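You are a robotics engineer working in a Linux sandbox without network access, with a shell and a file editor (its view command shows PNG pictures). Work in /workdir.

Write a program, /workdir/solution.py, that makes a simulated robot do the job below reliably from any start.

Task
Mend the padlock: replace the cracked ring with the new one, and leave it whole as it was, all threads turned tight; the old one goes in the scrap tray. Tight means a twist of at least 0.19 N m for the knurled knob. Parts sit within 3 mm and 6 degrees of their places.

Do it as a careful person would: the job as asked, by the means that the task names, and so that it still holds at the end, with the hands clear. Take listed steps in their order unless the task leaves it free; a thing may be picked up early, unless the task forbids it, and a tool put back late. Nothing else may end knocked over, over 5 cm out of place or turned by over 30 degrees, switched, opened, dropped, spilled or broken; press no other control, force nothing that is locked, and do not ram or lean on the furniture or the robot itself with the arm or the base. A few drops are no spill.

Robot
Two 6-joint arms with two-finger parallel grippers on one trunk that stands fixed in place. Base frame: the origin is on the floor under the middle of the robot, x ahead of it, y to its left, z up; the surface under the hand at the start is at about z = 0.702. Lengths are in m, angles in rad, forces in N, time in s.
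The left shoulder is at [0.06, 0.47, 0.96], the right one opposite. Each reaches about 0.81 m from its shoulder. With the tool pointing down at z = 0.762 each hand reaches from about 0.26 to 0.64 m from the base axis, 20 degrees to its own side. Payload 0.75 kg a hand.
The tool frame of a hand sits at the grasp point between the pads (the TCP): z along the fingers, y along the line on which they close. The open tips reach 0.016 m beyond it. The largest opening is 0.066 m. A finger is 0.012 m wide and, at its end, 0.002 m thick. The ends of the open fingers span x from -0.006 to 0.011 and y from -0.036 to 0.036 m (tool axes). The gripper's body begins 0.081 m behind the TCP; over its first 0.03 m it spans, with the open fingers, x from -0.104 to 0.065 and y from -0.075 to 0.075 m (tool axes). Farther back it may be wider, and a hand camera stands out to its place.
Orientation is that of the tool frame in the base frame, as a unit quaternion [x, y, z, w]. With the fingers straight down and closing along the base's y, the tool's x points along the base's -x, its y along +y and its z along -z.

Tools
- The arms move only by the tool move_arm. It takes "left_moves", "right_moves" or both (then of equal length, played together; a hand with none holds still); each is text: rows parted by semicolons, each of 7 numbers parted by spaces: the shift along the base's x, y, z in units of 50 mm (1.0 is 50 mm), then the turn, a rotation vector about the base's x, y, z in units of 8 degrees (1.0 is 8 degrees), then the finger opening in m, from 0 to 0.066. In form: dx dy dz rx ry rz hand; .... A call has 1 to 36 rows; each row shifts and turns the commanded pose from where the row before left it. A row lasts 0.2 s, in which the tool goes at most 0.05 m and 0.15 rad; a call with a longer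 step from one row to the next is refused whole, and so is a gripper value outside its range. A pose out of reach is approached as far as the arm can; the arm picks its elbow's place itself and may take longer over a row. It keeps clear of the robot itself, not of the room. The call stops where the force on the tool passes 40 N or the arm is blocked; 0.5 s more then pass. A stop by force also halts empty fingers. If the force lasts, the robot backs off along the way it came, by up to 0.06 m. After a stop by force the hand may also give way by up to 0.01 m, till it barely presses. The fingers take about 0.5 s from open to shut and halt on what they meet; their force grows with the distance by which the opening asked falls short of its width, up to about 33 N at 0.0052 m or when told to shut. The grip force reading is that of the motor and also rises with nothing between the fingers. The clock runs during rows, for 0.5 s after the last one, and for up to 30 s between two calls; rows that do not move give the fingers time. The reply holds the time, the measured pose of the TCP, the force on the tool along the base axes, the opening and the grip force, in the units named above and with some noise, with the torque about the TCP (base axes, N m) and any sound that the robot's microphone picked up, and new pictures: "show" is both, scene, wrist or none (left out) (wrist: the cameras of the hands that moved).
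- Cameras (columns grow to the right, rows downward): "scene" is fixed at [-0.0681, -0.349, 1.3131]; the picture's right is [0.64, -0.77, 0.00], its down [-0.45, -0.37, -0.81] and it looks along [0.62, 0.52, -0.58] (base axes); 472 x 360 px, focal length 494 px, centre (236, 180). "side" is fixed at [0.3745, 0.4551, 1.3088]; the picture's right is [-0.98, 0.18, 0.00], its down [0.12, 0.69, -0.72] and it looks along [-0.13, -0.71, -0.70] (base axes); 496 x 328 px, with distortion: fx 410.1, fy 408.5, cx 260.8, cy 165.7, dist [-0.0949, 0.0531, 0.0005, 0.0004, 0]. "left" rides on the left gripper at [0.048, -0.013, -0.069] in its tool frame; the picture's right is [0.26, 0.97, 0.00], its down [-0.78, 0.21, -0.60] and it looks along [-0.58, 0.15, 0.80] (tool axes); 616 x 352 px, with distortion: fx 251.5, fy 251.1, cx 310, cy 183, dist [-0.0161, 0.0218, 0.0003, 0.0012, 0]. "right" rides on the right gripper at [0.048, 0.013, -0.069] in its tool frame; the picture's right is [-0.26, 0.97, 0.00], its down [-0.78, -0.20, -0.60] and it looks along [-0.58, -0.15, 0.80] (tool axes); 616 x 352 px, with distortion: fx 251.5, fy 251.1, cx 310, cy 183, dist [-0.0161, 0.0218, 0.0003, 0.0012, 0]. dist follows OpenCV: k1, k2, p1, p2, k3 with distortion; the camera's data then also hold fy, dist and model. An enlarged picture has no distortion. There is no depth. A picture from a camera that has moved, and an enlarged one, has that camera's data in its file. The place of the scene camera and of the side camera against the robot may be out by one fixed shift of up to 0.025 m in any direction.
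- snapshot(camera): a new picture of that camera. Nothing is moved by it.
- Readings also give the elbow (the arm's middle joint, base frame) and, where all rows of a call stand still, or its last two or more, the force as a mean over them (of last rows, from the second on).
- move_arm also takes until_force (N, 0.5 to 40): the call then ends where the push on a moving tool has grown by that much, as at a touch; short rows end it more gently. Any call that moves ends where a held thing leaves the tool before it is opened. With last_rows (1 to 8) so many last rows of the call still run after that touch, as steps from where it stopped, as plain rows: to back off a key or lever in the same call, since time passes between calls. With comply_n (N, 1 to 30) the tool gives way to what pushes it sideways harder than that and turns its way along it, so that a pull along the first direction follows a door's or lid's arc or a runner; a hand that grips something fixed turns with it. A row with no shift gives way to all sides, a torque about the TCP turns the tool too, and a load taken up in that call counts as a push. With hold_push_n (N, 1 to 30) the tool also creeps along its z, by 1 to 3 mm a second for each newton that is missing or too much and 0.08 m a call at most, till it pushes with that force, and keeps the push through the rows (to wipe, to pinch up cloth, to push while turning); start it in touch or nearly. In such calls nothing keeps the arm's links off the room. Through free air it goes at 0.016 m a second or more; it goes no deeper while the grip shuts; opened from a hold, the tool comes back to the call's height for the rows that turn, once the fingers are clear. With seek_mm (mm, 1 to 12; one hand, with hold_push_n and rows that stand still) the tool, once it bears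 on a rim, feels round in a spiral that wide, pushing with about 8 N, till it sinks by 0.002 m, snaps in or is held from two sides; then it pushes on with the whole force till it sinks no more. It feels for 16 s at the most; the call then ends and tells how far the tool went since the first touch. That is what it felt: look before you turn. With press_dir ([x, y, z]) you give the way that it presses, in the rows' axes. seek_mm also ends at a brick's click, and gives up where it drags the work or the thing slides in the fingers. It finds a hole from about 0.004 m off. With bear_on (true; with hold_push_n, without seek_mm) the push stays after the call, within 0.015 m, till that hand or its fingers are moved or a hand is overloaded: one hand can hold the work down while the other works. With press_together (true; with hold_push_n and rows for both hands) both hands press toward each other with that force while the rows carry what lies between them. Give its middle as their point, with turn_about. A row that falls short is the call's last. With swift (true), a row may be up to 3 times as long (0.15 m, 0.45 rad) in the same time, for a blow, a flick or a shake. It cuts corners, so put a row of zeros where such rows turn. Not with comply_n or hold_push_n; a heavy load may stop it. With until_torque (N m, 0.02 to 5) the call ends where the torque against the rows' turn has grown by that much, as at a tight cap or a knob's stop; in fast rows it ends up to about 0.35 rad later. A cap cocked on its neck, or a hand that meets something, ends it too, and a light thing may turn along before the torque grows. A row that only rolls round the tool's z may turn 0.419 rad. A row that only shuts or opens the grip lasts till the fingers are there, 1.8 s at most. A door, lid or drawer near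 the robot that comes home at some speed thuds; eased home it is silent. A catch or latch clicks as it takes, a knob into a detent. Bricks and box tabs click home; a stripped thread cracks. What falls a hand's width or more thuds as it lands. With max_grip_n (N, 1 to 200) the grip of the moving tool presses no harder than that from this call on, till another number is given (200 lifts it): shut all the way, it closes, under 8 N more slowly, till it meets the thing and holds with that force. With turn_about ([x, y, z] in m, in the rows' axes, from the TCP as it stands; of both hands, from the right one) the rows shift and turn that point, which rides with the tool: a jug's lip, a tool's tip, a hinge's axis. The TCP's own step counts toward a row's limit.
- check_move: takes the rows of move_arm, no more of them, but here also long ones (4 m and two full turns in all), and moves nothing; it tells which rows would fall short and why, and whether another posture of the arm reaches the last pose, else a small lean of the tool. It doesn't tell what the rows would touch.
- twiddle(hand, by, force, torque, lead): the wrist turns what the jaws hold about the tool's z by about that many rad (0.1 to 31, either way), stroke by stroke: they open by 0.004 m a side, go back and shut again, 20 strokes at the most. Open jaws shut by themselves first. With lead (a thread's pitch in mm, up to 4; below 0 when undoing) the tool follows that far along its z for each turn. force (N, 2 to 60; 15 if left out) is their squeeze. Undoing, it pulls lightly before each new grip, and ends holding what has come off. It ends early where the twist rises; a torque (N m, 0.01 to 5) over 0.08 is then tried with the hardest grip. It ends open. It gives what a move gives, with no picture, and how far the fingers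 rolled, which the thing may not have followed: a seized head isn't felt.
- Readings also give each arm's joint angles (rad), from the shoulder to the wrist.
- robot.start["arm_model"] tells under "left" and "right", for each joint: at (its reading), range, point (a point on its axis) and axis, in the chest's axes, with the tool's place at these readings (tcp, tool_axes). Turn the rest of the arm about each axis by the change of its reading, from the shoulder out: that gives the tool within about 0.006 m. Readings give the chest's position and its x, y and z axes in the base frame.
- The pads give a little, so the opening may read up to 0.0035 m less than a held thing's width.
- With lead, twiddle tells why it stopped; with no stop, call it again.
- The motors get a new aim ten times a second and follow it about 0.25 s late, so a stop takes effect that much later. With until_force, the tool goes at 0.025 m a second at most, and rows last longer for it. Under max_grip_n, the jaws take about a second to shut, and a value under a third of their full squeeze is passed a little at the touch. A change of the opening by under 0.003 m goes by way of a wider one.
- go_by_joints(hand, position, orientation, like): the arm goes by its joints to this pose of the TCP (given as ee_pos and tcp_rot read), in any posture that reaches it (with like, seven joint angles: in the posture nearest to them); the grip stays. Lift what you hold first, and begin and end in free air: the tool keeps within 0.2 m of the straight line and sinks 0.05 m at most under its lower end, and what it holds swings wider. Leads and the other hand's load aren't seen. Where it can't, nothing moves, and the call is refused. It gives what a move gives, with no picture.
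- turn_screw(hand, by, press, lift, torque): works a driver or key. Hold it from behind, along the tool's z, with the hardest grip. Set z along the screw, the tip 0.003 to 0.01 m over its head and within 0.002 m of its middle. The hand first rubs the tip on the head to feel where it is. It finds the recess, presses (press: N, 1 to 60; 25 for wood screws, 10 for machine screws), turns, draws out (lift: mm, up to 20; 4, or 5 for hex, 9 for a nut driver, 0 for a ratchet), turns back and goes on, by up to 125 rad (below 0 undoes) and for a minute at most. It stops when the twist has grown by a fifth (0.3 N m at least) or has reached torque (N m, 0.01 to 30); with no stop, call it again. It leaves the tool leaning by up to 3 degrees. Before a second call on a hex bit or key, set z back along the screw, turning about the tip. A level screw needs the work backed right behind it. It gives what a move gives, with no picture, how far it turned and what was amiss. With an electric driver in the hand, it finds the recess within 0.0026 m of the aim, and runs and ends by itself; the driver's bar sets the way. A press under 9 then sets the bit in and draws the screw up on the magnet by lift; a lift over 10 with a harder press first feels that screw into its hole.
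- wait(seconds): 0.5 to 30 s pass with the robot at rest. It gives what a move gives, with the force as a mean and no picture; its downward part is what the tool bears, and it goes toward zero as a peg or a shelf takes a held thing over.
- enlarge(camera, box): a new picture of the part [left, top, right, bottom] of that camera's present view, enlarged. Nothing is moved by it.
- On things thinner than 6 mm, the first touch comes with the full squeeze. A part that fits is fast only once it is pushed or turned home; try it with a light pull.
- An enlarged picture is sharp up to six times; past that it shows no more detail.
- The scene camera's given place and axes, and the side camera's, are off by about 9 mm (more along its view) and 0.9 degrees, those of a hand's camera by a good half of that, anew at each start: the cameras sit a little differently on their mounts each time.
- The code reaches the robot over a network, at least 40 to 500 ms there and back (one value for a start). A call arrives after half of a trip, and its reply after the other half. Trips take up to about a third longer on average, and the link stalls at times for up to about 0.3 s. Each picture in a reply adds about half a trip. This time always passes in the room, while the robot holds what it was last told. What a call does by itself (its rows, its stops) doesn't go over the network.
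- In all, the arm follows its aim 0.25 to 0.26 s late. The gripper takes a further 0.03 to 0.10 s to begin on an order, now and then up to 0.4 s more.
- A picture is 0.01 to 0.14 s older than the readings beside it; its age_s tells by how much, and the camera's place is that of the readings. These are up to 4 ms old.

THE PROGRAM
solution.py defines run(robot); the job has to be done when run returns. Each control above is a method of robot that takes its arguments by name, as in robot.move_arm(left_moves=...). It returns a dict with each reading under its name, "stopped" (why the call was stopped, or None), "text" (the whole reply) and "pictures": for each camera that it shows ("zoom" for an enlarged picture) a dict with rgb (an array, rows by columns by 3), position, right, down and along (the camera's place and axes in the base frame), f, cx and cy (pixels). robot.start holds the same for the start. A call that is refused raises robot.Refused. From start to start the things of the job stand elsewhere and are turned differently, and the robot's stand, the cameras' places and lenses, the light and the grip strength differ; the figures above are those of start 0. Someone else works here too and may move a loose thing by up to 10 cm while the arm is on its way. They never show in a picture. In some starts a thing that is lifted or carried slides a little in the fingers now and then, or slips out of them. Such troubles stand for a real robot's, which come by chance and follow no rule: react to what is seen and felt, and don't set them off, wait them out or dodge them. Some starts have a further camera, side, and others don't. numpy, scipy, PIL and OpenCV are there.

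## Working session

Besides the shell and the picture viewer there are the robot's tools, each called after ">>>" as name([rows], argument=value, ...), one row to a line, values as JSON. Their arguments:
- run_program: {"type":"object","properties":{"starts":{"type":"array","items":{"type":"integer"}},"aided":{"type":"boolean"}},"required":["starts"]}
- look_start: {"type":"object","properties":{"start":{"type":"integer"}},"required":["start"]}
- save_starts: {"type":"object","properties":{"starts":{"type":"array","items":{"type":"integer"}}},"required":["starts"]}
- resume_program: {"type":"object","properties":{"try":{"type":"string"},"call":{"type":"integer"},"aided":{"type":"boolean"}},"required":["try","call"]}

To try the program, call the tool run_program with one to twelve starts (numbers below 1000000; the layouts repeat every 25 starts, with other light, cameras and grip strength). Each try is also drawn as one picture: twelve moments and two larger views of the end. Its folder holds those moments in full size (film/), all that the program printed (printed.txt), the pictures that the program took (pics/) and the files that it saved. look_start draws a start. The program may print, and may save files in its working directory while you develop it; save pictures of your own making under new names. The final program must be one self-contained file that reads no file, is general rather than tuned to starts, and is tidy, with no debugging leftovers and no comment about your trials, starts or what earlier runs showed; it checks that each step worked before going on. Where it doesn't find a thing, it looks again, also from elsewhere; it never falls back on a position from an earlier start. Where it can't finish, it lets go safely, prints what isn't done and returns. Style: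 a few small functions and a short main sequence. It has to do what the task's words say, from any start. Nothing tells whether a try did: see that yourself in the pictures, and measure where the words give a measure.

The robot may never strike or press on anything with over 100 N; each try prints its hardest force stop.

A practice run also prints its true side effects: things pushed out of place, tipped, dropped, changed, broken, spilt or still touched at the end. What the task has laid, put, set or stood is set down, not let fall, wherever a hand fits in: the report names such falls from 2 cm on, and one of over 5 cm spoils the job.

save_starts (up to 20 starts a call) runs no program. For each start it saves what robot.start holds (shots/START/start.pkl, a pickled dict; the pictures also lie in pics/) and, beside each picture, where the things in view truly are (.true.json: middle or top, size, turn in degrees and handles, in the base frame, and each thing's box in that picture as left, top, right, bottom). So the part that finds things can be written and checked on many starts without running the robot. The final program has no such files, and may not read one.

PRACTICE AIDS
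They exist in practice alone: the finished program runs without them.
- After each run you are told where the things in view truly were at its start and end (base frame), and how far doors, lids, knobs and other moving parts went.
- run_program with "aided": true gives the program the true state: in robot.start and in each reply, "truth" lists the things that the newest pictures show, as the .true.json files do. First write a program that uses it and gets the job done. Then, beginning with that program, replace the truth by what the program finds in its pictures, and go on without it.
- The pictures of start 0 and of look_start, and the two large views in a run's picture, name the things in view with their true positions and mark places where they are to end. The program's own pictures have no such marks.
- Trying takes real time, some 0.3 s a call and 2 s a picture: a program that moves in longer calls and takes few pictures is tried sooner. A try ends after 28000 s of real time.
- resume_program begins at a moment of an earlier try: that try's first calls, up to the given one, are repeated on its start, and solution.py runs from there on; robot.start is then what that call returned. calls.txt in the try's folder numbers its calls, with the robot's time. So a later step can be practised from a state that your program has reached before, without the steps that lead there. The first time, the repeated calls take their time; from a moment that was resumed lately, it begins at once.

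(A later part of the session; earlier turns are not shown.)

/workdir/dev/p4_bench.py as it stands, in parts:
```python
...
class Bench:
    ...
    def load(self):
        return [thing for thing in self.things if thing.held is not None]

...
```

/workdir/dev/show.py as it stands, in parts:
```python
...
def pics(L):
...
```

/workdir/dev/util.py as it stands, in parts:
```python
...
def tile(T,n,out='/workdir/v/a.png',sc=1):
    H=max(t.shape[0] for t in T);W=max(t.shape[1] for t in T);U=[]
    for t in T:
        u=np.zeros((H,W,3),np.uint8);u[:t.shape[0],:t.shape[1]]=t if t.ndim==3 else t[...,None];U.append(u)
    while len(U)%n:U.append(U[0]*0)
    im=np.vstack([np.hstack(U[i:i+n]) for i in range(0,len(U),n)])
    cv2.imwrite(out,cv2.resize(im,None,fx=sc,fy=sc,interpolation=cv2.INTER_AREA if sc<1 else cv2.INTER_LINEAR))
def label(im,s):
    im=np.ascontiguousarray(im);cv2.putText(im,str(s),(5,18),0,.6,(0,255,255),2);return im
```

```bash
cd /workdir && cat dev/p5_job.py
```

```text
# ---------------------------------------------------------------- handling

GAPE = 14 * MM          # how much wider than a thing the fingers come down round it
RELEASE = 6 * MM        # and how much wider they open to let it go


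def easiest(bench, thing, tools, cost, gape):
    """The first pose of the cheapest row of tool poses at all of which the hand fits, or None."""
    cost = cost + 0.02 * norm(tools[:, 0] - bench.arm.tool, axis=(1, 2))
    for row in tools[np.argsort(cost)[:min(np.isfinite(cost).sum(), 500)]]:
        if all(bench.fits(tool, thing, gape) for tool in row):
            return row[0]
    return None


def choose_grasp(bench, thing, to_seat):
    """Tool pose in which to take a thing; if it is to go on the padlock, one that also suits its seat, if there is one."""
    for places in ([thing.pose, raised(thing.seat, 2 * MM)], [thing.pose])[not to_seat:]:
        tools = np.array(places) @ thing.grasps[:, None]
        cost = bench.arm.effort(tools).sum(axis=1) - 1.5 * lean(thing.grasps)
        for gape in (GAPE, RELEASE):
            tool = easiest(bench, thing, tools, cost, gape)
            if tool is not None:
                bench.arm.grip = thing.shape.size[1] + gape
                return tool
    raise Trouble('the %s cannot be reached' % thing.name)


def approach(bench, thing, choose):
    """Hover over the tool pose that choose gives and look at the thing, till that pose stays as it is."""
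    for looks in range(4):
        tool = choose()
        if looks and norm(gap(bench.arm.tool, raised(tool, HOVER)) * [1, 1, .2, .03, .03, .03]) < 0.012:
            return tool
        bench.travel(raised(tool, HOVER))
        bench.inspect(thing)
    raise Trouble('the %s is not seen clearly' % thing.name)


def take_hold(bench, thing):
    """Note the thing as held, if the shut fingers stand as far apart as it is wide."""
    if abs(bench.arm.opening - thing.shape.size[1]) > 4.5 * MM:
        raise Trouble('the fingers missed the %s' % thing.name)
    thing.held = inv(bench.arm.tool) @ thing.pose
    thing.held[1, 3] = 0


def pick(bench, thing, to_seat=False):
    """Take a thing and lift it clear, unless it is in the hand already."""
    arm = bench.arm
    if thing.held is not None:
        return
    tool = approach(bench, thing, lambda: choose_grasp(bench, thing, to_seat))
    NOTE('pick', T=thing.pose, tool=tool)  #dev
    arm.settle(raised(tool, thing.shape.size[2]), 2 * MM)
    arm.settle(tool)
    arm.set_grip(0)
    take_hold(bench, thing)
    arm.glide(raised(arm.tool, HOVER), 0.03)
    bench.inspect(thing)


def let_go(bench, thing):
    """Open the fingers, draw back, and see where the thing has come to lie."""
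    arm = bench.arm
    thing.pose, thing.held = arm.tool @ thing.held, None
    arm.set_grip(arm.opening + RELEASE)
    arm.glide(raised(arm.tool, HOVER))
    bench.inspect(thing)


def stances(thing):
    """Poses in which the hand can stand the held thing on the origin."""
    poses = np.array([spun(yaw) @ pitched(tilt) @ DOWN @ thing.held for yaw in ABOUT for tilt in np.arange(-45, 50, 5) * DEG])
    poses[:, :3, 3] = np.outer((poses[:, 2, :3] @ thing.shape.points.T).min(axis=1), [0, 0, -1])
    return poses


def choose_place(bench, thing, places, cost, gape):
    """Tool pose that brings the held thing, as upright as may be, to the best of the given poses."""
    tools = places @ inv(thing.held)
    tool = easiest(bench, thing, tools.reshape(-1, 1, 4, 4), (cost + bench.arm.effort(tools) + 5 * lean(places)).ravel(), gape)
    if tool is None:
        raise Trouble('there is no room to set the %s down' % thing.name)
    return tool


def set_down(bench, thing, tool):
    NOTE('set down', T=tool @ thing.held, tool=tool)  #dev
    bench.arm.settle(raised(tool, 22 * MM), 2 * MM)
    bench.arm.glide(raised(tool, 8 * MM))
    if bench.arm.lower(raised(tool, -MM)) > 8 * MM:
        raise Trouble('something is under the %s' % thing.name)
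    let_go(bench, thing)


def lay_by(bench, thing):
    """Set the held thing down on a free part of the board."""
    cell, grid = 5 * MM, square(0.2, 5 * MM)
    room = np.minimum(distance(grid + [0, 0, cell], bench.bodies(thing) + [(TRAY, bench.tray.pose), GROUND[0]]),
                      (BOARD.size / 2 - abs(grid))[..., :2].min(axis=-1) + cell) - thing.shape.size[1] / 2
    spots = grid[::2, ::2][room[::2, ::2] > 8 * MM]
    places = np.array([pose(spot) for spot in spots])[:, None] @ stances(thing)
    ends = [places[..., :2, 3] + places[..., :2, 0] * side * np.diff(thing.shape.size[:2]) / 2 for side in (1, -1)]
    room = np.min([room[tuple(np.moveaxis(np.rint(end / cell).astype(int) + len(grid) // 2, -1, 0))] for end in ends], axis=0)
    cost = np.where(room > 8 * MM, 0.5 * ramp(room, 0.025, 0) + norm(spots, axis=1)[:, None], np.inf)
    tool = choose_place(bench, thing, places, cost, GAPE + RELEASE)
    bench.travel(raised(tool, HOVER))
    set_down(bench, thing, tool)


def slip_on(bench, thing, seat, slack):
    """Lower the held thing over the spindle till it is within the slack of its seat."""
    arm, clear = bench.arm, STUD_TOP + thing.shape.size[2] / 2 - seat[2, 3] + 4 * MM
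    bench.travel(raised(seat, clear + 12 * MM) @ inv(thing.held))
    for attempt in range(7):
        bench.inspect(thing)
        nudge = 1.2 * MM * (attempt > 1) * np.array([np.cos(2.5 * attempt), np.sin(2.5 * attempt), 0])
        tool = pose(nudge) @ bench.frame @ seat @ inv(thing.held)
        arm.settle(raised(tool, clear), 0.6 * MM)
        if arm.lower(tool) < slack:
            return
        bench.look(); scene(bench)  #dev
        arm.glide(raised(tool, clear + 6 * MM), free=False)
    raise Trouble('the %s does not go over the spindle' % thing.name)


def recover(bench):
    """After a trouble: see whether the hand still holds its load, and draw back."""
    arm = bench.arm
    for thing in bench.load:
        if abs(arm.opening - thing.shape.size[1]) > 4.5 * MM:
            thing.pose, thing.held, thing.lost = arm.tool @ thing.held, None, True
    if not bench.load:
        arm.set_grip(min(arm.opening + RELEASE, OPEN))
    arm.glide(raised(arm.tool, 0.05), free=False)
    arm.jump(arm.tool)


# ---------------------------------------------------------------- the thread

STROKE = 5.2                        # rad that the wrist rolls at a go
RISE = 1.25 * MM * STROKE / (2 * np.pi)
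THREAD = 8 * MM                     # how far the knob runs on the spindle
UPRIGHT = spread(.002, .002, .002, .005, .005, .01)


def on_knob(bench, at, roll):
    """Tool pose that grips the upright knob at a place, the wrist rolled that far."""
    outward = at - bench.arm.shoulder
    return pose(at, [0, 0, np.arctan2(outward[1], outward[0]) + roll]) @ bench.knob.grasp


def reach_for_knob(bench, roll):
    arm, knob = bench.arm, bench.knob
    arm.grip = KNOB.size[1] + GAPE
    bench.travel(raised(on_knob(bench, knob.pose[:3, 3], roll), 0.028))
    bench.inspect(knob, UPRIGHT)
    arm.settle(raised(on_knob(bench, knob.pose[:3, 3], roll), 0.02), 2 * MM)


def stroke(bench, way, **options):
    """Grip the knob afresh and roll it by one stroke: off for way 1, on for way -1."""
    arm, knob, back = bench.arm, bench.knob, -way * STROKE / 2
    if arm.grip == 0:
        arm.grip = KNOB.size[1] + GAPE
        arm.roll(arm.inverse(on_knob(bench, knob.pose[:3, 3], back))[5] - arm.q[5])
        bench.inspect(knob, UPRIGHT)
    arm.settle(on_knob(bench, knob.pose[:3, 3], back))
    arm.grip = 0
    arm.roll(way * STROKE, **options)
    knob.pose = raised(knob.pose, way * RISE)


def comes_off(bench):
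    """Pull lightly on the gripped knob. It is off if it rises and the end plate is seen to stay; else let it back."""
    arm, start, aim = bench.arm, bench.arm.tool, bench.arm.aim
    for pull in (5 * MM, 8 * MM):
        arm.glide(raised(start, pull), free=False)
        NOTE('pull', step=gap(start, arm.tool))  #dev
        if arm.tool[2, 3] - start[2, 3] > 3.5 * MM:
            pic = arm.posed(arm.picture(), [(KNOB, arm.tool @ inv(bench.knob.grasp), 3 * MM)])
            pieces = [(PLATE, bench.plate.seat)] + [(shape, np.eye(4)) for shape in FRAME[:2]]
            stays, follows = [fit(pic, pieces, T @ bench.frame, spread(*[.0007] * 2, *[1e-5] * 3, .01), 3)[2]
                              for T in (np.eye(4), arm.tool @ inv(start))]
            NOTE('pulled', stays=stays, follows=follows)  #dev
            if stays > follows:
                return True
            break
    arm.send(np.linspace(arm.aim, aim, 3))
    return False


# ---------------------------------------------------------------- the steps; each is repeated till it sees its work done

def unscrew(bench, knob):
    arm = bench.arm
    reach_for_knob(bench, -STROKE / 2)
    for _ in range(12):
        stroke(bench, 1)
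        hold = inv(arm.tool) @ knob.pose
        if knob.pose[2, 3] - knob.seat[2, 3] > THREAD - 1.5 * RISE and comes_off(bench):
            knob.pose = arm.tool @ hold
            take_hold(bench, knob)
            arm.glide(raised(arm.tool, 0.012))
            return True
    raise Trouble('the knob does not come off')


def set_aside(bench, thing):
    bench.find(thing)
    if thing.held is None and distance(carry(thing.pose, thing.shape.points), bench.bodies(*bench.things)).min() > 0.01:
        return True
    pick(bench, thing)
    lay_by(bench, thing)


def scrap(bench, ring):
    def in_tray():
        return choose_place(bench, ring, pose(carry(tray.pose, [0, 0, -6 * MM])) @ stances(ring), 0, RELEASE)

    tray = bench.tray
    bench.find(ring)
    bench.find(tray)
    if ring.held is None and distance(ring.pose[:3, 3], [(TRAY, tray.pose)]) < 0:
        return True
    pick(bench, ring)
    scene(bench)  #dev
    set_down(bench, ring, approach(bench, tray, in_tray))


def fit_on(bench, thing):
    bench.find(thing)
    miss = gap(thing.pose, bench.frame @ thing.seat)
    NOTE('seated', miss=miss)  #dev
    if thing.held is None and norm(miss[:3]) < 2.5 * MM and norm(miss[3:]) < 4 * DEG:
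        return True
    pick(bench, thing, to_seat=True)
    tool = thing.seat @ inv(thing.held)
    if thing.lost or np.isinf(bench.arm.effort(tool)) or not bench.fits(raised(tool, 3 * MM), thing, RELEASE):
        return lay_by(bench, thing)
    slip_on(bench, thing, thing.seat, 3 * MM)
    let_go(bench, thing)


def start_thread(bench, knob):
    arm = bench.arm
    bench.find(knob)
    pick(bench, knob)
    if knob.lost or lean(knob.held) < 176 * DEG or abs(knob.held[0, 3] - MM) > 2.5 * MM:
        return lay_by(bench, knob)
    seat = on_knob(bench, knob.seat[:3, 3] + [0, 0, THREAD], STROKE / 2) @ inv(knob.grasp)
    knob.held = pose(knob.held[:3, 3]) @ DOWN
    slip_on(bench, knob, seat, 3 * MM)
    scene(bench)  #dev
    arm.roll(-STROKE)
    knob.pose = arm.tool @ knob.held
    NOTE('started', T=knob.pose); scene(bench)  #dev
    if not comes_off(bench):
        knob.held = None
        return True


def tighten(bench, knob):
    arm = bench.arm
    for _ in range(10):
        try:
            stroke(bench, -1, until_torque=0.12, max_grip_n=12)
        except Trouble as trouble:
            print(trouble)
            break
    scene(bench)  #dev
    arm.set_grip(KNOB.size[1] + GAPE)
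    arm.glide(raised(arm.tool, 0.03), free=False)
    arm.jump(arm.tool)
    reach_for_knob(bench, 0.5)
    arm.settle(on_knob(bench, knob.pose[:3, 3], 0.5))
    arm.grip = 0
    arm.send([arm.aim] * 4, max_grip_n=200)
    for _ in range(14):
        aim = arm.aim - [0, 0, 0, 0, 0, .03]
        arm.send([aim] * 3)
        NOTE('twist', lag=arm.aim - arm.read, q=arm.read[5], torque=arm.reply[arm.name + '_wrist_torque'])
        if abs(arm.reply[arm.name + '_wrist_torque'][2]) > 0.4:
            break
    scene(bench)
    arm.set_grip(KNOB.size[1] + GAPE)
    arm.glide(raised(arm.tool, 0.05), free=False)
    return True


def scene(b,p=(0,0,.07),cam='scene',z=6):  #dev
    pic=Picture(b.robot.start['pictures'][cam]);u=pic.project(carry(b.arm.board,p));W,H=pic.size  #dev
    b.robot.enlarge(camera=cam,box=[int(u[0]-W/2/z),int(u[1]-H/2/z),int(u[0]+W/2/z),int(u[1]+H/2/z)])  #dev


def persist(bench, step, thing):
    """Repeat a step till it finds its work done."""
    for _ in range(6):
        NOTE('STEP', step=step.__name__, thing=thing.name)  #dev
        try:
            if step(bench, thing):
                return
        except Trouble as trouble:
            print('%s; trying again' % trouble)
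            NOTE('TROUBLE', why=str(trouble))  #dev
            recover(bench)
    raise Trouble('no success with the %s' % thing.name)


def run(robot):
    bench = Bench(robot)
    bench.survey()
    for step, thing in ((unscrew, bench.knob), (set_aside, bench.knob), (set_aside, bench.plate), (scrap, bench.old),
                        (fit_on, bench.new), (fit_on, bench.plate), (start_thread, bench.knob), (tighten, bench.knob)):
        persist(bench, step, thing)
```

>>> run_program(starts=[7,3,2,20], aided=true)

```text
start 7: the program ran to its end; ended at 63 s after 43 calls; force stops 0; side effects: none; picture: runs/008_start7/film.png
truly, at the start (base frame, m): letter ring middle [0.425, 0.15, 0.73], turned -90.0 degrees; letter ring middle [0.425, 0.15, 0.742], turned -90.0 degrees; letter ring middle [0.425, 0.15, 0.754], turned -90.0 degrees; new ring middle [0.302, 0.099, 0.708], turned 142.0 degrees; end plate middle [0.444, 0.15, 0.777], turned -90.0 degrees; knurled knob middle [0.425, 0.15, 0.792], turned -90.0 degrees; cracked ring middle [0.425, 0.15, 0.766], turned -90.0 degrees; scrap top [0.425, 0.035, 0.716], turned -90.0 degrees; scrap tray middle [0.425, 0.035, 0.723], turned -90.0 degrees; padlock frame middle [0.444, 0.15, 0.751], turned -90.0 degrees; mending board middle [0.425, 0.15, 0.711], turned -90.0 degrees
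truly, at the end (base frame, m): letter ring middle [0.425, 0.15, 0.73], turned -90.0 degrees; letter ring middle [0.425, 0.15, 0.742], turned -90.0 degrees; letter ring middle [0.425, 0.15, 0.754], turned -90.0 degrees; new ring middle [0.302, 0.099, 0.708], turned 142.0 degrees; end plate middle [0.444, 0.15, 0.777], turned -90.0 degrees; knurled knob middle [0.425, 0.15, 0.792], turned -90.0 degrees; cracked ring middle [0.425, 0.15, 0.766], turned -90.0 degrees; scrap top [0.425, 0.035, 0.716], turned -90.0 degrees; padlock frame middle [0.444, 0.15, 0.751], turned -90.0 degrees; mending board middle [0.425, 0.15, 0.711], turned -90.0 degrees; scrap tray middle [0.425, 0.035, 0.723], turned -90.0 degrees; striped rag middle [0.82, 0.27, 0.956], its own corners [[0.787, 0.452, 0.942], [0.748, 0.144, 0.942], [0.916, 0.157, 0.942], [0.934, 0.344, 0.942]], 60% lying open; large screwdriver middle [0.791, 0.015, 0.955], turned 96.0 degrees
the knob is not where it should be; trying again
the knob is not where it should be; trying again
the knob is not where it should be; trying again
the knob is not where it should be; trying again
the knob is not where it should be; trying again
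the knob is not where it should be; trying again
Traceback (most recent call last):
  File "solution.py", line 1083, in run
    try: _run(Rec(robot))
         ~~~~^^^^^^^^^^^^
  File "solution.py", line 1079, in run
    persist(bench, step, thing)
    ~~~~~~~^^^^^^^^^^^^^^^^^^^^
  File "solution.py", line 1071, in persist
    raise Trouble('no success with the %s' % thing.name)
<run_path>.Trouble: no success with the knob

start 3: the program ran to its end; ended at 64 s after 43 calls; force stops 0; side effects: none; picture: runs/008_start3/film.png
truly, at the start (base frame, m): letter ring middle [0.425, 0.1, 0.73], turned -90.0 degrees; letter ring middle [0.425, 0.1, 0.742], turned -90.0 degrees; letter ring middle [0.425, 0.1, 0.754], turned -90.0 degrees; new ring middle [0.494, 0.215, 0.718], turned 10.0 degrees; end plate middle [0.444, 0.1, 0.777], turned -90.0 degrees; knurled knob middle [0.425, 0.1, 0.792], turned -90.0 degrees; cracked ring middle [0.425, 0.1, 0.766], turned -90.0 degrees; scrap top [0.425, -0.015, 0.716], turned -90.0 degrees; scrap tray middle [0.425, -0.015, 0.723], turned -90.0 degrees; padlock frame middle [0.444, 0.1, 0.751], turned -90.0 degrees; mending board middle [0.425, 0.1, 0.711], turned -90.0 degrees; striped rag middle [0.82, 0.22, 0.956], its own corners [[0.787, 0.402, 0.942], [0.748, 0.094, 0.942], [0.916, 0.107, 0.942], [0.934, 0.294, 0.942]], 60% lying open; cable lock middle [0.864, 0.374, 0.951], turned -98.0 degrees; steel tray middle [0.61, 0.575, 0.716], turned -88.0 degrees; short screwdriver middle [0.815, 0.096, 0.951], turned 78.0 degrees
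truly, at the end (base frame, m): letter ring middle [0.425, 0.1, 0.73], turned -90.0 degrees; letter ring middle [0.425, 0.1, 0.742], turned -90.0 degrees; letter ring middle [0.425, 0.1, 0.754], turned -90.0 degrees; new ring middle [0.494, 0.215, 0.718], turned 10.0 degrees; end plate middle [0.444, 0.1, 0.777], turned -90.0 degrees; knurled knob middle [0.425, 0.1, 0.792], turned -90.0 degrees; cracked ring middle [0.425, 0.1, 0.766], turned -90.0 degrees; scrap top [0.425, -0.015, 0.716], turned -90.0 degrees; padlock frame middle [0.444, 0.1, 0.751], turned -90.0 degrees; mending board middle [0.425, 0.1, 0.711], turned -90.0 degrees; scrap tray middle [0.425, -0.015, 0.723], turned -90.0 degrees; short screwdriver middle [0.815, 0.096, 0.951], turned 78.0 degrees; studded bracket middle [0.816, 0.01, 0.956], turned -87.0 degrees; striped rag middle [0.82, 0.22, 0.956], its own corners [[0.787, 0.402, 0.942], [0.748, 0.094, 0.942], [0.916, 0.107, 0.942], [0.934, 0.294, 0.942]], 60% lying open; large screwdriver middle [0.791, -0.035, 0.955], turned 96.0 degrees
the knob is not where it should be; trying again
the knob is not where it should be; trying again
the knob is not where it should be; trying again
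the knob is not where it should be; trying again
the knob is not where it should be; trying again
the knob is not where it should be; trying again
Traceback (most recent call last):
  File "solution.py", line 1083, in run
    try: _run(Rec(robot))
         ~~~~^^^^^^^^^^^^
  File "solution.py", line 1079, in run
    persist(bench, step, thing)
    ~~~~~~~^^^^^^^^^^^^^^^^^^^^
  File "solution.py", line 1071, in persist
    raise Trouble('no success with the %s' % thing.name)
<run_path>.Trouble: no success with the knob

start 2: the program ran to its end; ended at 282 s after 146 calls; force stops 0; side effects: none; picture: runs/008_start2/film.png
truly, at the start (base frame, m): letter ring middle [0.425, 0.15, 0.73], turned -90.0 degrees; letter ring middle [0.425, 0.15, 0.742], turned -90.0 degrees; letter ring middle [0.425, 0.15, 0.754], turned -90.0 degrees; new ring middle [0.419, 0.221, 0.718], turned -9.0 degrees; end plate middle [0.444, 0.15, 0.777], turned -90.0 degrees; knurled knob middle [0.425, 0.15, 0.792], turned -90.0 degrees; cracked ring middle [0.425, 0.15, 0.766], turned -90.0 degrees; scrap top [0.341, 0.132, 0.716], turned -176.0 degrees; scrap tray middle [0.341, 0.132, 0.723], turned -176.0 degrees; padlock frame middle [0.444, 0.15, 0.751], turned -90.0 degrees; mending board middle [0.425, 0.15, 0.711], turned -90.0 degrees
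truly, at the end (base frame, m): letter ring middle [0.424, 0.15, 0.73], turned -90.0 degrees; letter ring middle [0.424, 0.15, 0.742], turned -90.0 degrees; letter ring middle [0.424, 0.15, 0.754], turned -90.0 degrees; new ring middle [0.418, 0.221, 0.718], turned -9.0 degrees; end plate middle [0.443, 0.15, 0.777], turned -89.0 degrees; knurled knob middle [0.436, 0.07, 0.723], turned 17.0 degrees; cracked ring middle [0.424, 0.15, 0.766], turned -90.0 degrees; scrap top [0.34, 0.132, 0.716], turned -176.0 degrees; padlock frame middle [0.443, 0.15, 0.751], turned -90.0 degrees; scrap tray middle [0.34, 0.132, 0.723], turned -176.0 degrees; mending board middle [0.424, 0.15, 0.711], turned -90.0 degrees; large screwdriver middle [0.791, 0.015, 0.955], turned 96.0 degrees; short screwdriver middle [0.815, 0.146, 0.951], turned 78.0 degrees; studded bracket middle [0.816, 0.06, 0.956], turned -87.0 degrees
stopped in row 8 (left hand): the held thing left the tool; the commanded pose is now the measured one; trying again
the end plate is not to be found; trying again
the end plate is not to be found; trying again
the end plate is not to be found; trying again
the end plate is not to be found; trying again
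the end plate is not to be found; trying again
Traceback (most recent call last):
  File "solution.py", line 1083, in run
    try: _run(Rec(robot))
         ~~~~^^^^^^^^^^^^
  File "solution.py", line 1079, in run
    persist(bench, step, thing)
    ~~~~~~~^^^^^^^^^^^^^^^^^^^^
  File "solution.py", line 1071, in persist
    raise Trouble('no success with the %s' % thing.name)
<run_path>.Trouble: no success with the end plate

start 20: the program ran to its end; ended at 58 s after 43 calls; force stops 0; side effects: none; picture: runs/008_start20/film.png
truly, at the start (base frame, m): letter ring middle [0.475, 0.05, 0.73], turned -90.0 degrees; letter ring middle [0.475, 0.05, 0.742], turned -90.0 degrees; letter ring middle [0.475, 0.05, 0.754], turned -90.0 degrees; new ring middle [0.482, 0.226, 0.715], turned -139.0 degrees; end plate middle [0.494, 0.05, 0.777], turned -90.0 degrees; knurled knob middle [0.475, 0.05, 0.792], turned -90.0 degrees; cracked ring middle [0.475, 0.05, 0.766], turned -90.0 degrees; scrap top [0.475, -0.065, 0.716], turned -90.0 degrees; padlock frame middle [0.494, 0.05, 0.751], turned -90.0 degrees; mending board middle [0.475, 0.05, 0.711], turned -90.0 degrees; scrap tray middle [0.475, -0.065, 0.723], turned -90.0 degrees
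truly, at the end (base frame, m): letter ring middle [0.475, 0.05, 0.73], turned -90.0 degrees; letter ring middle [0.475, 0.05, 0.742], turned -90.0 degrees; letter ring middle [0.475, 0.05, 0.754], turned -90.0 degrees; new ring middle [0.482, 0.226, 0.715], turned -139.0 degrees; end plate middle [0.494, 0.05, 0.777], turned -90.0 degrees; knurled knob middle [0.475, 0.05, 0.792], turned -90.0 degrees; cracked ring middle [0.475, 0.05, 0.766], turned -90.0 degrees; scrap top [0.475, -0.065, 0.716], turned -90.0 degrees; padlock frame middle [0.494, 0.05, 0.751], turned -90.0 degrees; mending board middle [0.475, 0.05, 0.711], turned -90.0 degrees; scrap tray middle [0.475, -0.065, 0.723], turned -90.0 degrees; striped rag middle [0.87, 0.17, 0.956], its own corners [[0.837, 0.352, 0.942], [0.798, 0.044, 0.942], [0.966, 0.057, 0.942], [0.984, 0.244, 0.942]], 60% lying open; large screwdriver middle [0.841, -0.085, 0.955], turned 96.0 degrees
the knob is not where it should be; trying again
the knob is not where it should be; trying again
the knob is not where it should be; trying again
the knob is not where it should be; trying again
the knob is not where it should be; trying again
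the knob is not where it should be; trying again
Traceback (most recent call last):
  File "solution.py", line 1083, in run
    try: _run(Rec(robot))
         ~~~~^^^^^^^^^^^^
  File "solution.py", line 1079, in run
    persist(bench, step, thing)
    ~~~~~~~^^^^^^^^^^^^^^^^^^^^
  File "solution.py", line 1071, in persist
    raise Trouble('no success with the %s' % thing.name)
<run_path>.Trouble: no success with the knob
```

```bash
cd /workdir && cat dev/off.py dev/util.py dev/log.py dev/show.py && python dev/log.py 8.7 0 22 -q
```

```text
# offline helpers: load the program's parts with dev hooks
import sys,json;sys.path.insert(0,'/workdir/dev')
from util import *
DOTS=[];NOTES=[]
def NOTE(n,**k): NOTES.append((n,k))
def DEBUG(pic,pixels,good): DOTS.append((pic,pixels,good))
for f in sorted(glob.glob('/workdir/dev/p[0-9]_*.py')): exec(compile(open(f).read(),f,'exec'))
def draw(pic,dots=None,s=1):
    im=cv2.resize(pic.rgb[...,::-1].astype(np.uint8),None,fx=s,fy=s)
    for p,px,good in (dots if dots is not None else [d for d in DOTS if d[0] is pic][-1:]):
        for u,g in zip(px,good): cv2.circle(im,tuple((((u+.5)*s-.5)*8).round().astype(int)),6,(0,255,0) if g else (0,0,255),-1,cv2.LINE_AA,3)
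    return im
class Fake:
    def __init__(s,start): s.start=start
def truth(L,name,upto=None):
    for n,k,r in L[:upto][::-1]:
        for t in r.get('truth') or []:
            if t['name']==name: return t
def shot_truth(s):
    return {t['name']:t for f in sorted(glob.glob(f'/workdir/shots/{s}/pics/*.true.json')) for t in json.load(open(f))['things']}
def yaw(T): return np.degrees(np.arctan2(T[1,0],T[0,0]))
def fmt(T): return '%s yaw %.1f tilt %.1f'%(np.round(T[:3,3]*1000,1),yaw(T),np.degrees(lean(T)))
class Halt(BaseException): pass
class Replay:
    """plays a log back to the program; raises Halt after call `upto`"""
    Refused=RuntimeError
    def __init__(s,L,upto=None):
        s.start=L[0][2];s.calls=[e for e in L[1:] if e[0] not in('note','dots')];s.c=0;s.upto=upto or len(s.calls)
    def __getattr__(s,n):
        def g(**k):
            if s.c>=s.upto: raise Halt()
            m,kk,r=s.calls[s.c];s.c+=1
            assert m==n,(s.c,m,n)
            return r
        return g
def overlay(pic,pieces,s=2):
    im=draw(pic,[],s)
    for sh,T in pieces:
        for u in pic.project(outline(pic,T,sh)[0]): cv2.circle(im,tuple((((u+.5)*s-.5)*8).round().astype(int)),7,(0,255,0),-1,cv2.LINE_AA,3)
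    return im
import pickle,numpy as np,cv2,glob
from scipy.spatial.transform import Rotation as Rot
np.set_printoptions(precision=4,suppress=True,linewidth=220)
J=[0,1,3,4,5,6]
def load(n):
    n=str(n).split('.');f=glob.glob('/workdir/runs/%03d_%s/log.pkl'%(int(n[0]),'start'+n[1] if n[1:] else '*'))[0]; return pickle.load(open(f,'rb'))
def fk(m,q,jac=False):
    R=np.eye(3);t=np.array([0,0,.96]);ax=[];pt=[]
    for a,j in zip(q,J):
        p=np.array(m['point'][j]);x=np.array(m['axis'][j]);x=x/np.linalg.norm(x)
        ax.append(R@x);pt.append(R@p+t)
        r=Rot.from_rotvec(x*(a-m['at'][j])).as_matrix()
        t=t+R@(p-r@p);R=R@r
    P=R@m['tcp']+t;Rt=Rot.from_matrix(R@np.array(m['tool_axes']).T).as_matrix()
    if jac: return P,Rt,np.array([np.r_[np.cross(a,P-p),a] for a,p in zip(ax,pt)]).T
    return P,Rt
def ik(m,p,R,q):
    q=np.array(q,float)
    for i in range(30):
        P,Rt,Jc=fk(m,q,True)
        e=np.r_[p-P,Rot.from_matrix(R@Rt.T).as_rotvec()]
        q+=np.linalg.solve(Jc.T@Jc+1e-7*np.eye(6),Jc.T@e)
        if abs(e).max()<1e-7:break
    return q

def tile(T,n,out='/workdir/v/a.png',sc=1):
    H=max(t.shape[0] for t in T);W=max(t.shape[1] for t in T);U=[]
    for t in T:
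        u=np.zeros((H,W,3),np.uint8);u[:t.shape[0],:t.shape[1]]=t if t.ndim==3 else t[...,None];U.append(u)
    while len(U)%n:U.append(U[0]*0)
    im=np.vstack([np.hstack(U[i:i+n]) for i in range(0,len(U),n)])
    cv2.imwrite(out,cv2.resize(im,None,fx=sc,fy=sc,interpolation=cv2.INTER_AREA if sc<1 else cv2.INTER_LINEAR))
def label(im,s):
    im=np.ascontiguousarray(im);cv2.putText(im,str(s),(5,18),0,.6,(0,255,255),2);return im
import sys;sys.path.insert(0,'/workdir/dev')
from util import *
A=[a for a in sys.argv[1:] if a[0]!='-'];L=load(A[0]);lo,hi=(int(A[1]),int(A[2])) if len(A)>2 else (0,1e9);c=0
std=('time','left_','right_','chest','left joints allow','right joints allow')
def f(k,v):
    if isinstance(v,np.ndarray) and v.shape==(4,4): return '%s yaw %.1f tilt %.1f'%(np.round(v[:3,3]*1000,1),np.degrees(np.arctan2(v[1,0],v[0,0])),np.degrees(np.arccos(np.clip(v[2,2],-1,1))))
    if isinstance(v,np.ndarray) and v.shape==(6,) and k in('step','miss'): return '%s%s'%(np.round(v[:3]*1000,1),np.round(np.degrees(v[3:]),1))
    if isinstance(v,np.ndarray): return str(np.round(v*1000,1))
    if isinstance(v,float): return '%.4g'%v
    return str(v)
for n,k,r in L[1:]:
    if n not in('note','dots'): c+=1
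    if not lo<=c<=hi or n=='dots': continue
    if n=='note':
        if '-q' in sys.argv and r['text'] in('settle','board'): continue
        print(c,'  #',r['text'],' '.join('%s=%s'%(a,f(a,b)) for a,b in k.items()))
    elif 'time' in r:
        h='left' if 'left_moves' in k or k.get('hand')=='left' else 'right' if 'right_moves' in k or k.get('hand')=='right' else h
        extra=[l for l in r['text'].split('\n') if not l.startswith(std)]
        if '-m' in sys.argv or extra or r['stopped']: print(c,n,r['time'],h[0],r[h+'_ee_pos'],'F',r.get(h+'_mean force',r[h+'_force']),'M',r[h+'_wrist_torque'],'g',r[h+'_opening'],r[h+'_grip_force'],'j3 %.2f j6 %.2f'%(r[h+'_joint angles'][3],r[h+'_joint angles'][6]),r['stopped'] or '',extra or '')
    if '-t' in sys.argv and r.get('pictures'):
        print(c,'     T',' | '.join('%s %s %s/%s'%(t['name'].split()[-1 if t['name'][0] in 'kepms' else 0],t['centre'],t['yaw'],t['tilt']) for t in r.get('truth',[]) if t['name'] in('knurled knob','end plate','new ring','cracked ring','padlock frame')))
import sys;sys.path.insert(0,'/workdir/dev')
from util import *
# usage: show.py run [first last] -> v/a.png of pictures with fit dots
def pics(L):
    out=[];c=0
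    for n,k,r in L:
        if n not in('note','dots','start'): c+=1
        if n!='start':
            for cam,p in (r.get('pictures') or {}).items(): out.append([c,cam,p['rgb'][:,:,::-1].copy()])
        if n=='dots' and out and '-n' not in sys.argv:
            for u,g in zip(k['pixels'],k['good']): cv2.circle(out[-1][2],tuple((u*8).round().astype(int)),5,(0,255,0) if g else (0,0,255),-1,cv2.LINE_AA,3)
    return out
if __name__=='__main__':
    A=[a for a in sys.argv[1:] if a[0]!='-'];L=load(A[0]);P=pics(L)
    if len(A)==3: P=[p for p in P if int(A[1])<=p[0]<=int(A[2])]
    elif len(A)==2: P=[p for p in P if str(p[0]) in A[1].split(',')]
    T=[]
    for c,cam,im in P[:20]:
        t=np.zeros((360,616,3),np.uint8);t[:im.shape[0],:im.shape[1]]=im[:360,:616];cv2.putText(t,str(c),(5,18),0,.6,(0,255,255),2);T.append(t)
    n=1 if len(T)<2 else 2 if len(T)<5 else 3 if len(T)<16 else 4
    while len(T)%n:T.append(T[0]*0)
    im=np.vstack([np.hstack(T[i:i+n]) for i in range(0,len(T),n)])
    if n==4: im=cv2.resize(im,None,fx=.75,fy=.75,interpolation=cv2.INTER_AREA)
    cv2.imwrite('/workdir/v/a.png',im)
3   # learn step=[ 5.4 -1.7 -4.9][-0.  -0.1  0.1] share=0.8992
3   # learn step=[ 8.1 -7.8 -0.9][ 1.1 -0.7 -2.5] share=0.9295
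4   # follow miss=[-1.7  2.  -1.9][0.2 0.3 0.2] err=[-1.7 -1.3  9.1  2.1 -1.4  0.7] sag=[ -0.5 -20.8  -6.5   0.2  -0.1   0.1]
6   # follow miss=[ 0.3 -1.3 -0.5][0.2 0.1 0.1] err=[ 3.2  5.6 -7.4 -3.   5.3  7. ] sag=[  0.5 -17.4 -10.9   0.2   0.4   1.5]
7   # match thing=scrap tray score=0.6096 T=[   0.  -111.2   11. ] yaw -90.0 tilt 0.0
7   # learn step=[0.2 0.  0.1][0.1 0.  0. ] share=0.966
7   # learn step=[-0.9 -2.   0.5][-0.  -0.1  0.1] share=0.9713
7   # learn step=[-0.   2.1 -0.1][ 0.3 -0.4 -0.1] share=0.9675
7   # learn step=[-0.6 -0.8  0.2][ 0.2 -0.5  0.3] share=0.9398
7   # learn step=[ 1.  -0.7  0.2][-0.2  0.  -0.2] share=0.9709
7   # learn step=[-0.2  1.   0.1][-0.1  0.  -0.1] share=0.9679
7   # match thing=scrap tray score=0.6106 T=[   0.  -111.2   11. ] yaw -90.0 tilt 0.0
7   # match thing=new ring score=0.4592 T=[-117.7  -44.5    6. ] yaw 0.0 tilt 0.0
7   # STEP step=unscrew thing=knob
8   # follow miss=[-1.3  2.4 -0. ][0.1 0.5 0.2] err=[-3.6 -3.4  6.3  4.5  4.3 -2.1] sag=[ -0.6 -19.5  -7.1   0.7   0.8   1.1]
9   # learn step=[ 1.9  0.4 -0.1][-0.  -0.1  0.1] share=0.9275
9   # frame T=[0. 0. 0.] yaw 0.0 tilt 0.0 share=0
10   # inspect thing=knob step=[-0.3 -0.1  0.4][-0.  -0.4 -0. ] share=0.5514 T=[-0.3 -0.1 80.4] yaw -0.0 tilt 0.4
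10   # TROUBLE why=the knob is not where it should be
12   # follow miss=[-0.3  0.5  0.8][-0.1 -0.2 -0. ] err=[ 0.  -5.6  7.  -0.8 -5.6 -0.3] sag=[ -0.6 -19.5  -7.1   0.7   0.8   1.1]
13   # STEP step=unscrew thing=knob
14   # follow miss=[ 1.3 -1.4  2.3][-0.3 -0.3 -0.1] err=[ 0.3 -1.9 -5.2  0.4  0.9 -1.2] sag=[ -0.5 -20.6 -10.3   0.7   0.9   0.9]
15   # learn step=[-0.5 -0.2  0.4][-0.   0.1 -0.1] share=0.9265
15   # frame T=[0. 0. 0.] yaw 0.0 tilt 0.0 share=0.4444
16   # inspect thing=knob step=[-0.2 -0.6  0.5][ 0.1 -0.4 -0. ] share=0.5202 T=[-0.2 -0.6 80.5] yaw -0.0 tilt 0.4
16   # TROUBLE why=the knob is not where it should be
18   # follow miss=[-0.2  0.3 -0.7][ 0.1  0.1 -0. ] err=[-0.2  0.9  1.   0.  -0.4 -0.3] sag=[ -0.5 -20.6 -10.3   0.7   0.9   0.9]
19   # STEP step=unscrew thing=knob
20   # follow miss=[-0.2 -0.5 -0.5][ 0.1 -0.  -0.2] err=[ 1.9  1.6 -1.2 -2.3  0.3 -0. ] sag=[ -0.5 -19.6 -11.    0.7   0.9   0.9]
21   # learn step=[-0.3 -0.1 -0.1][-0.  0. -0.] share=0.9315
21   # frame T=[0. 0. 0.] yaw 0.0 tilt 0.0 share=0.1765
22   # inspect thing=knob step=[-0.1 -0.3  0.4][ 0.1 -0.4  0. ] share=0.5477 T=[-0.1 -0.3 80.4] yaw 0.0 tilt 0.4
22   # TROUBLE why=the knob is not where it should be
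```

```bash
cd /workdir && cat > dev/c1.py <<'E'
import sys;sys.path.insert(0,'/workdir/dev')
from show import *
T=[]
for a in sys.argv[1:]:
    if a[0]=='-': continue
    n,cs=a.split(':');P=pics(load(n))
    T+=[label(p[2],n+':'+str(p[0])) for p in P if str(p[0]) in cs.split(',')]
tile(T,2 if len(T)<5 else 3,sc=1.5 if len(T)<5 else 1)
E
python dev/c1.py 8.7:9,10 8.3:10 8.20:10
```

```text
(no output)
```

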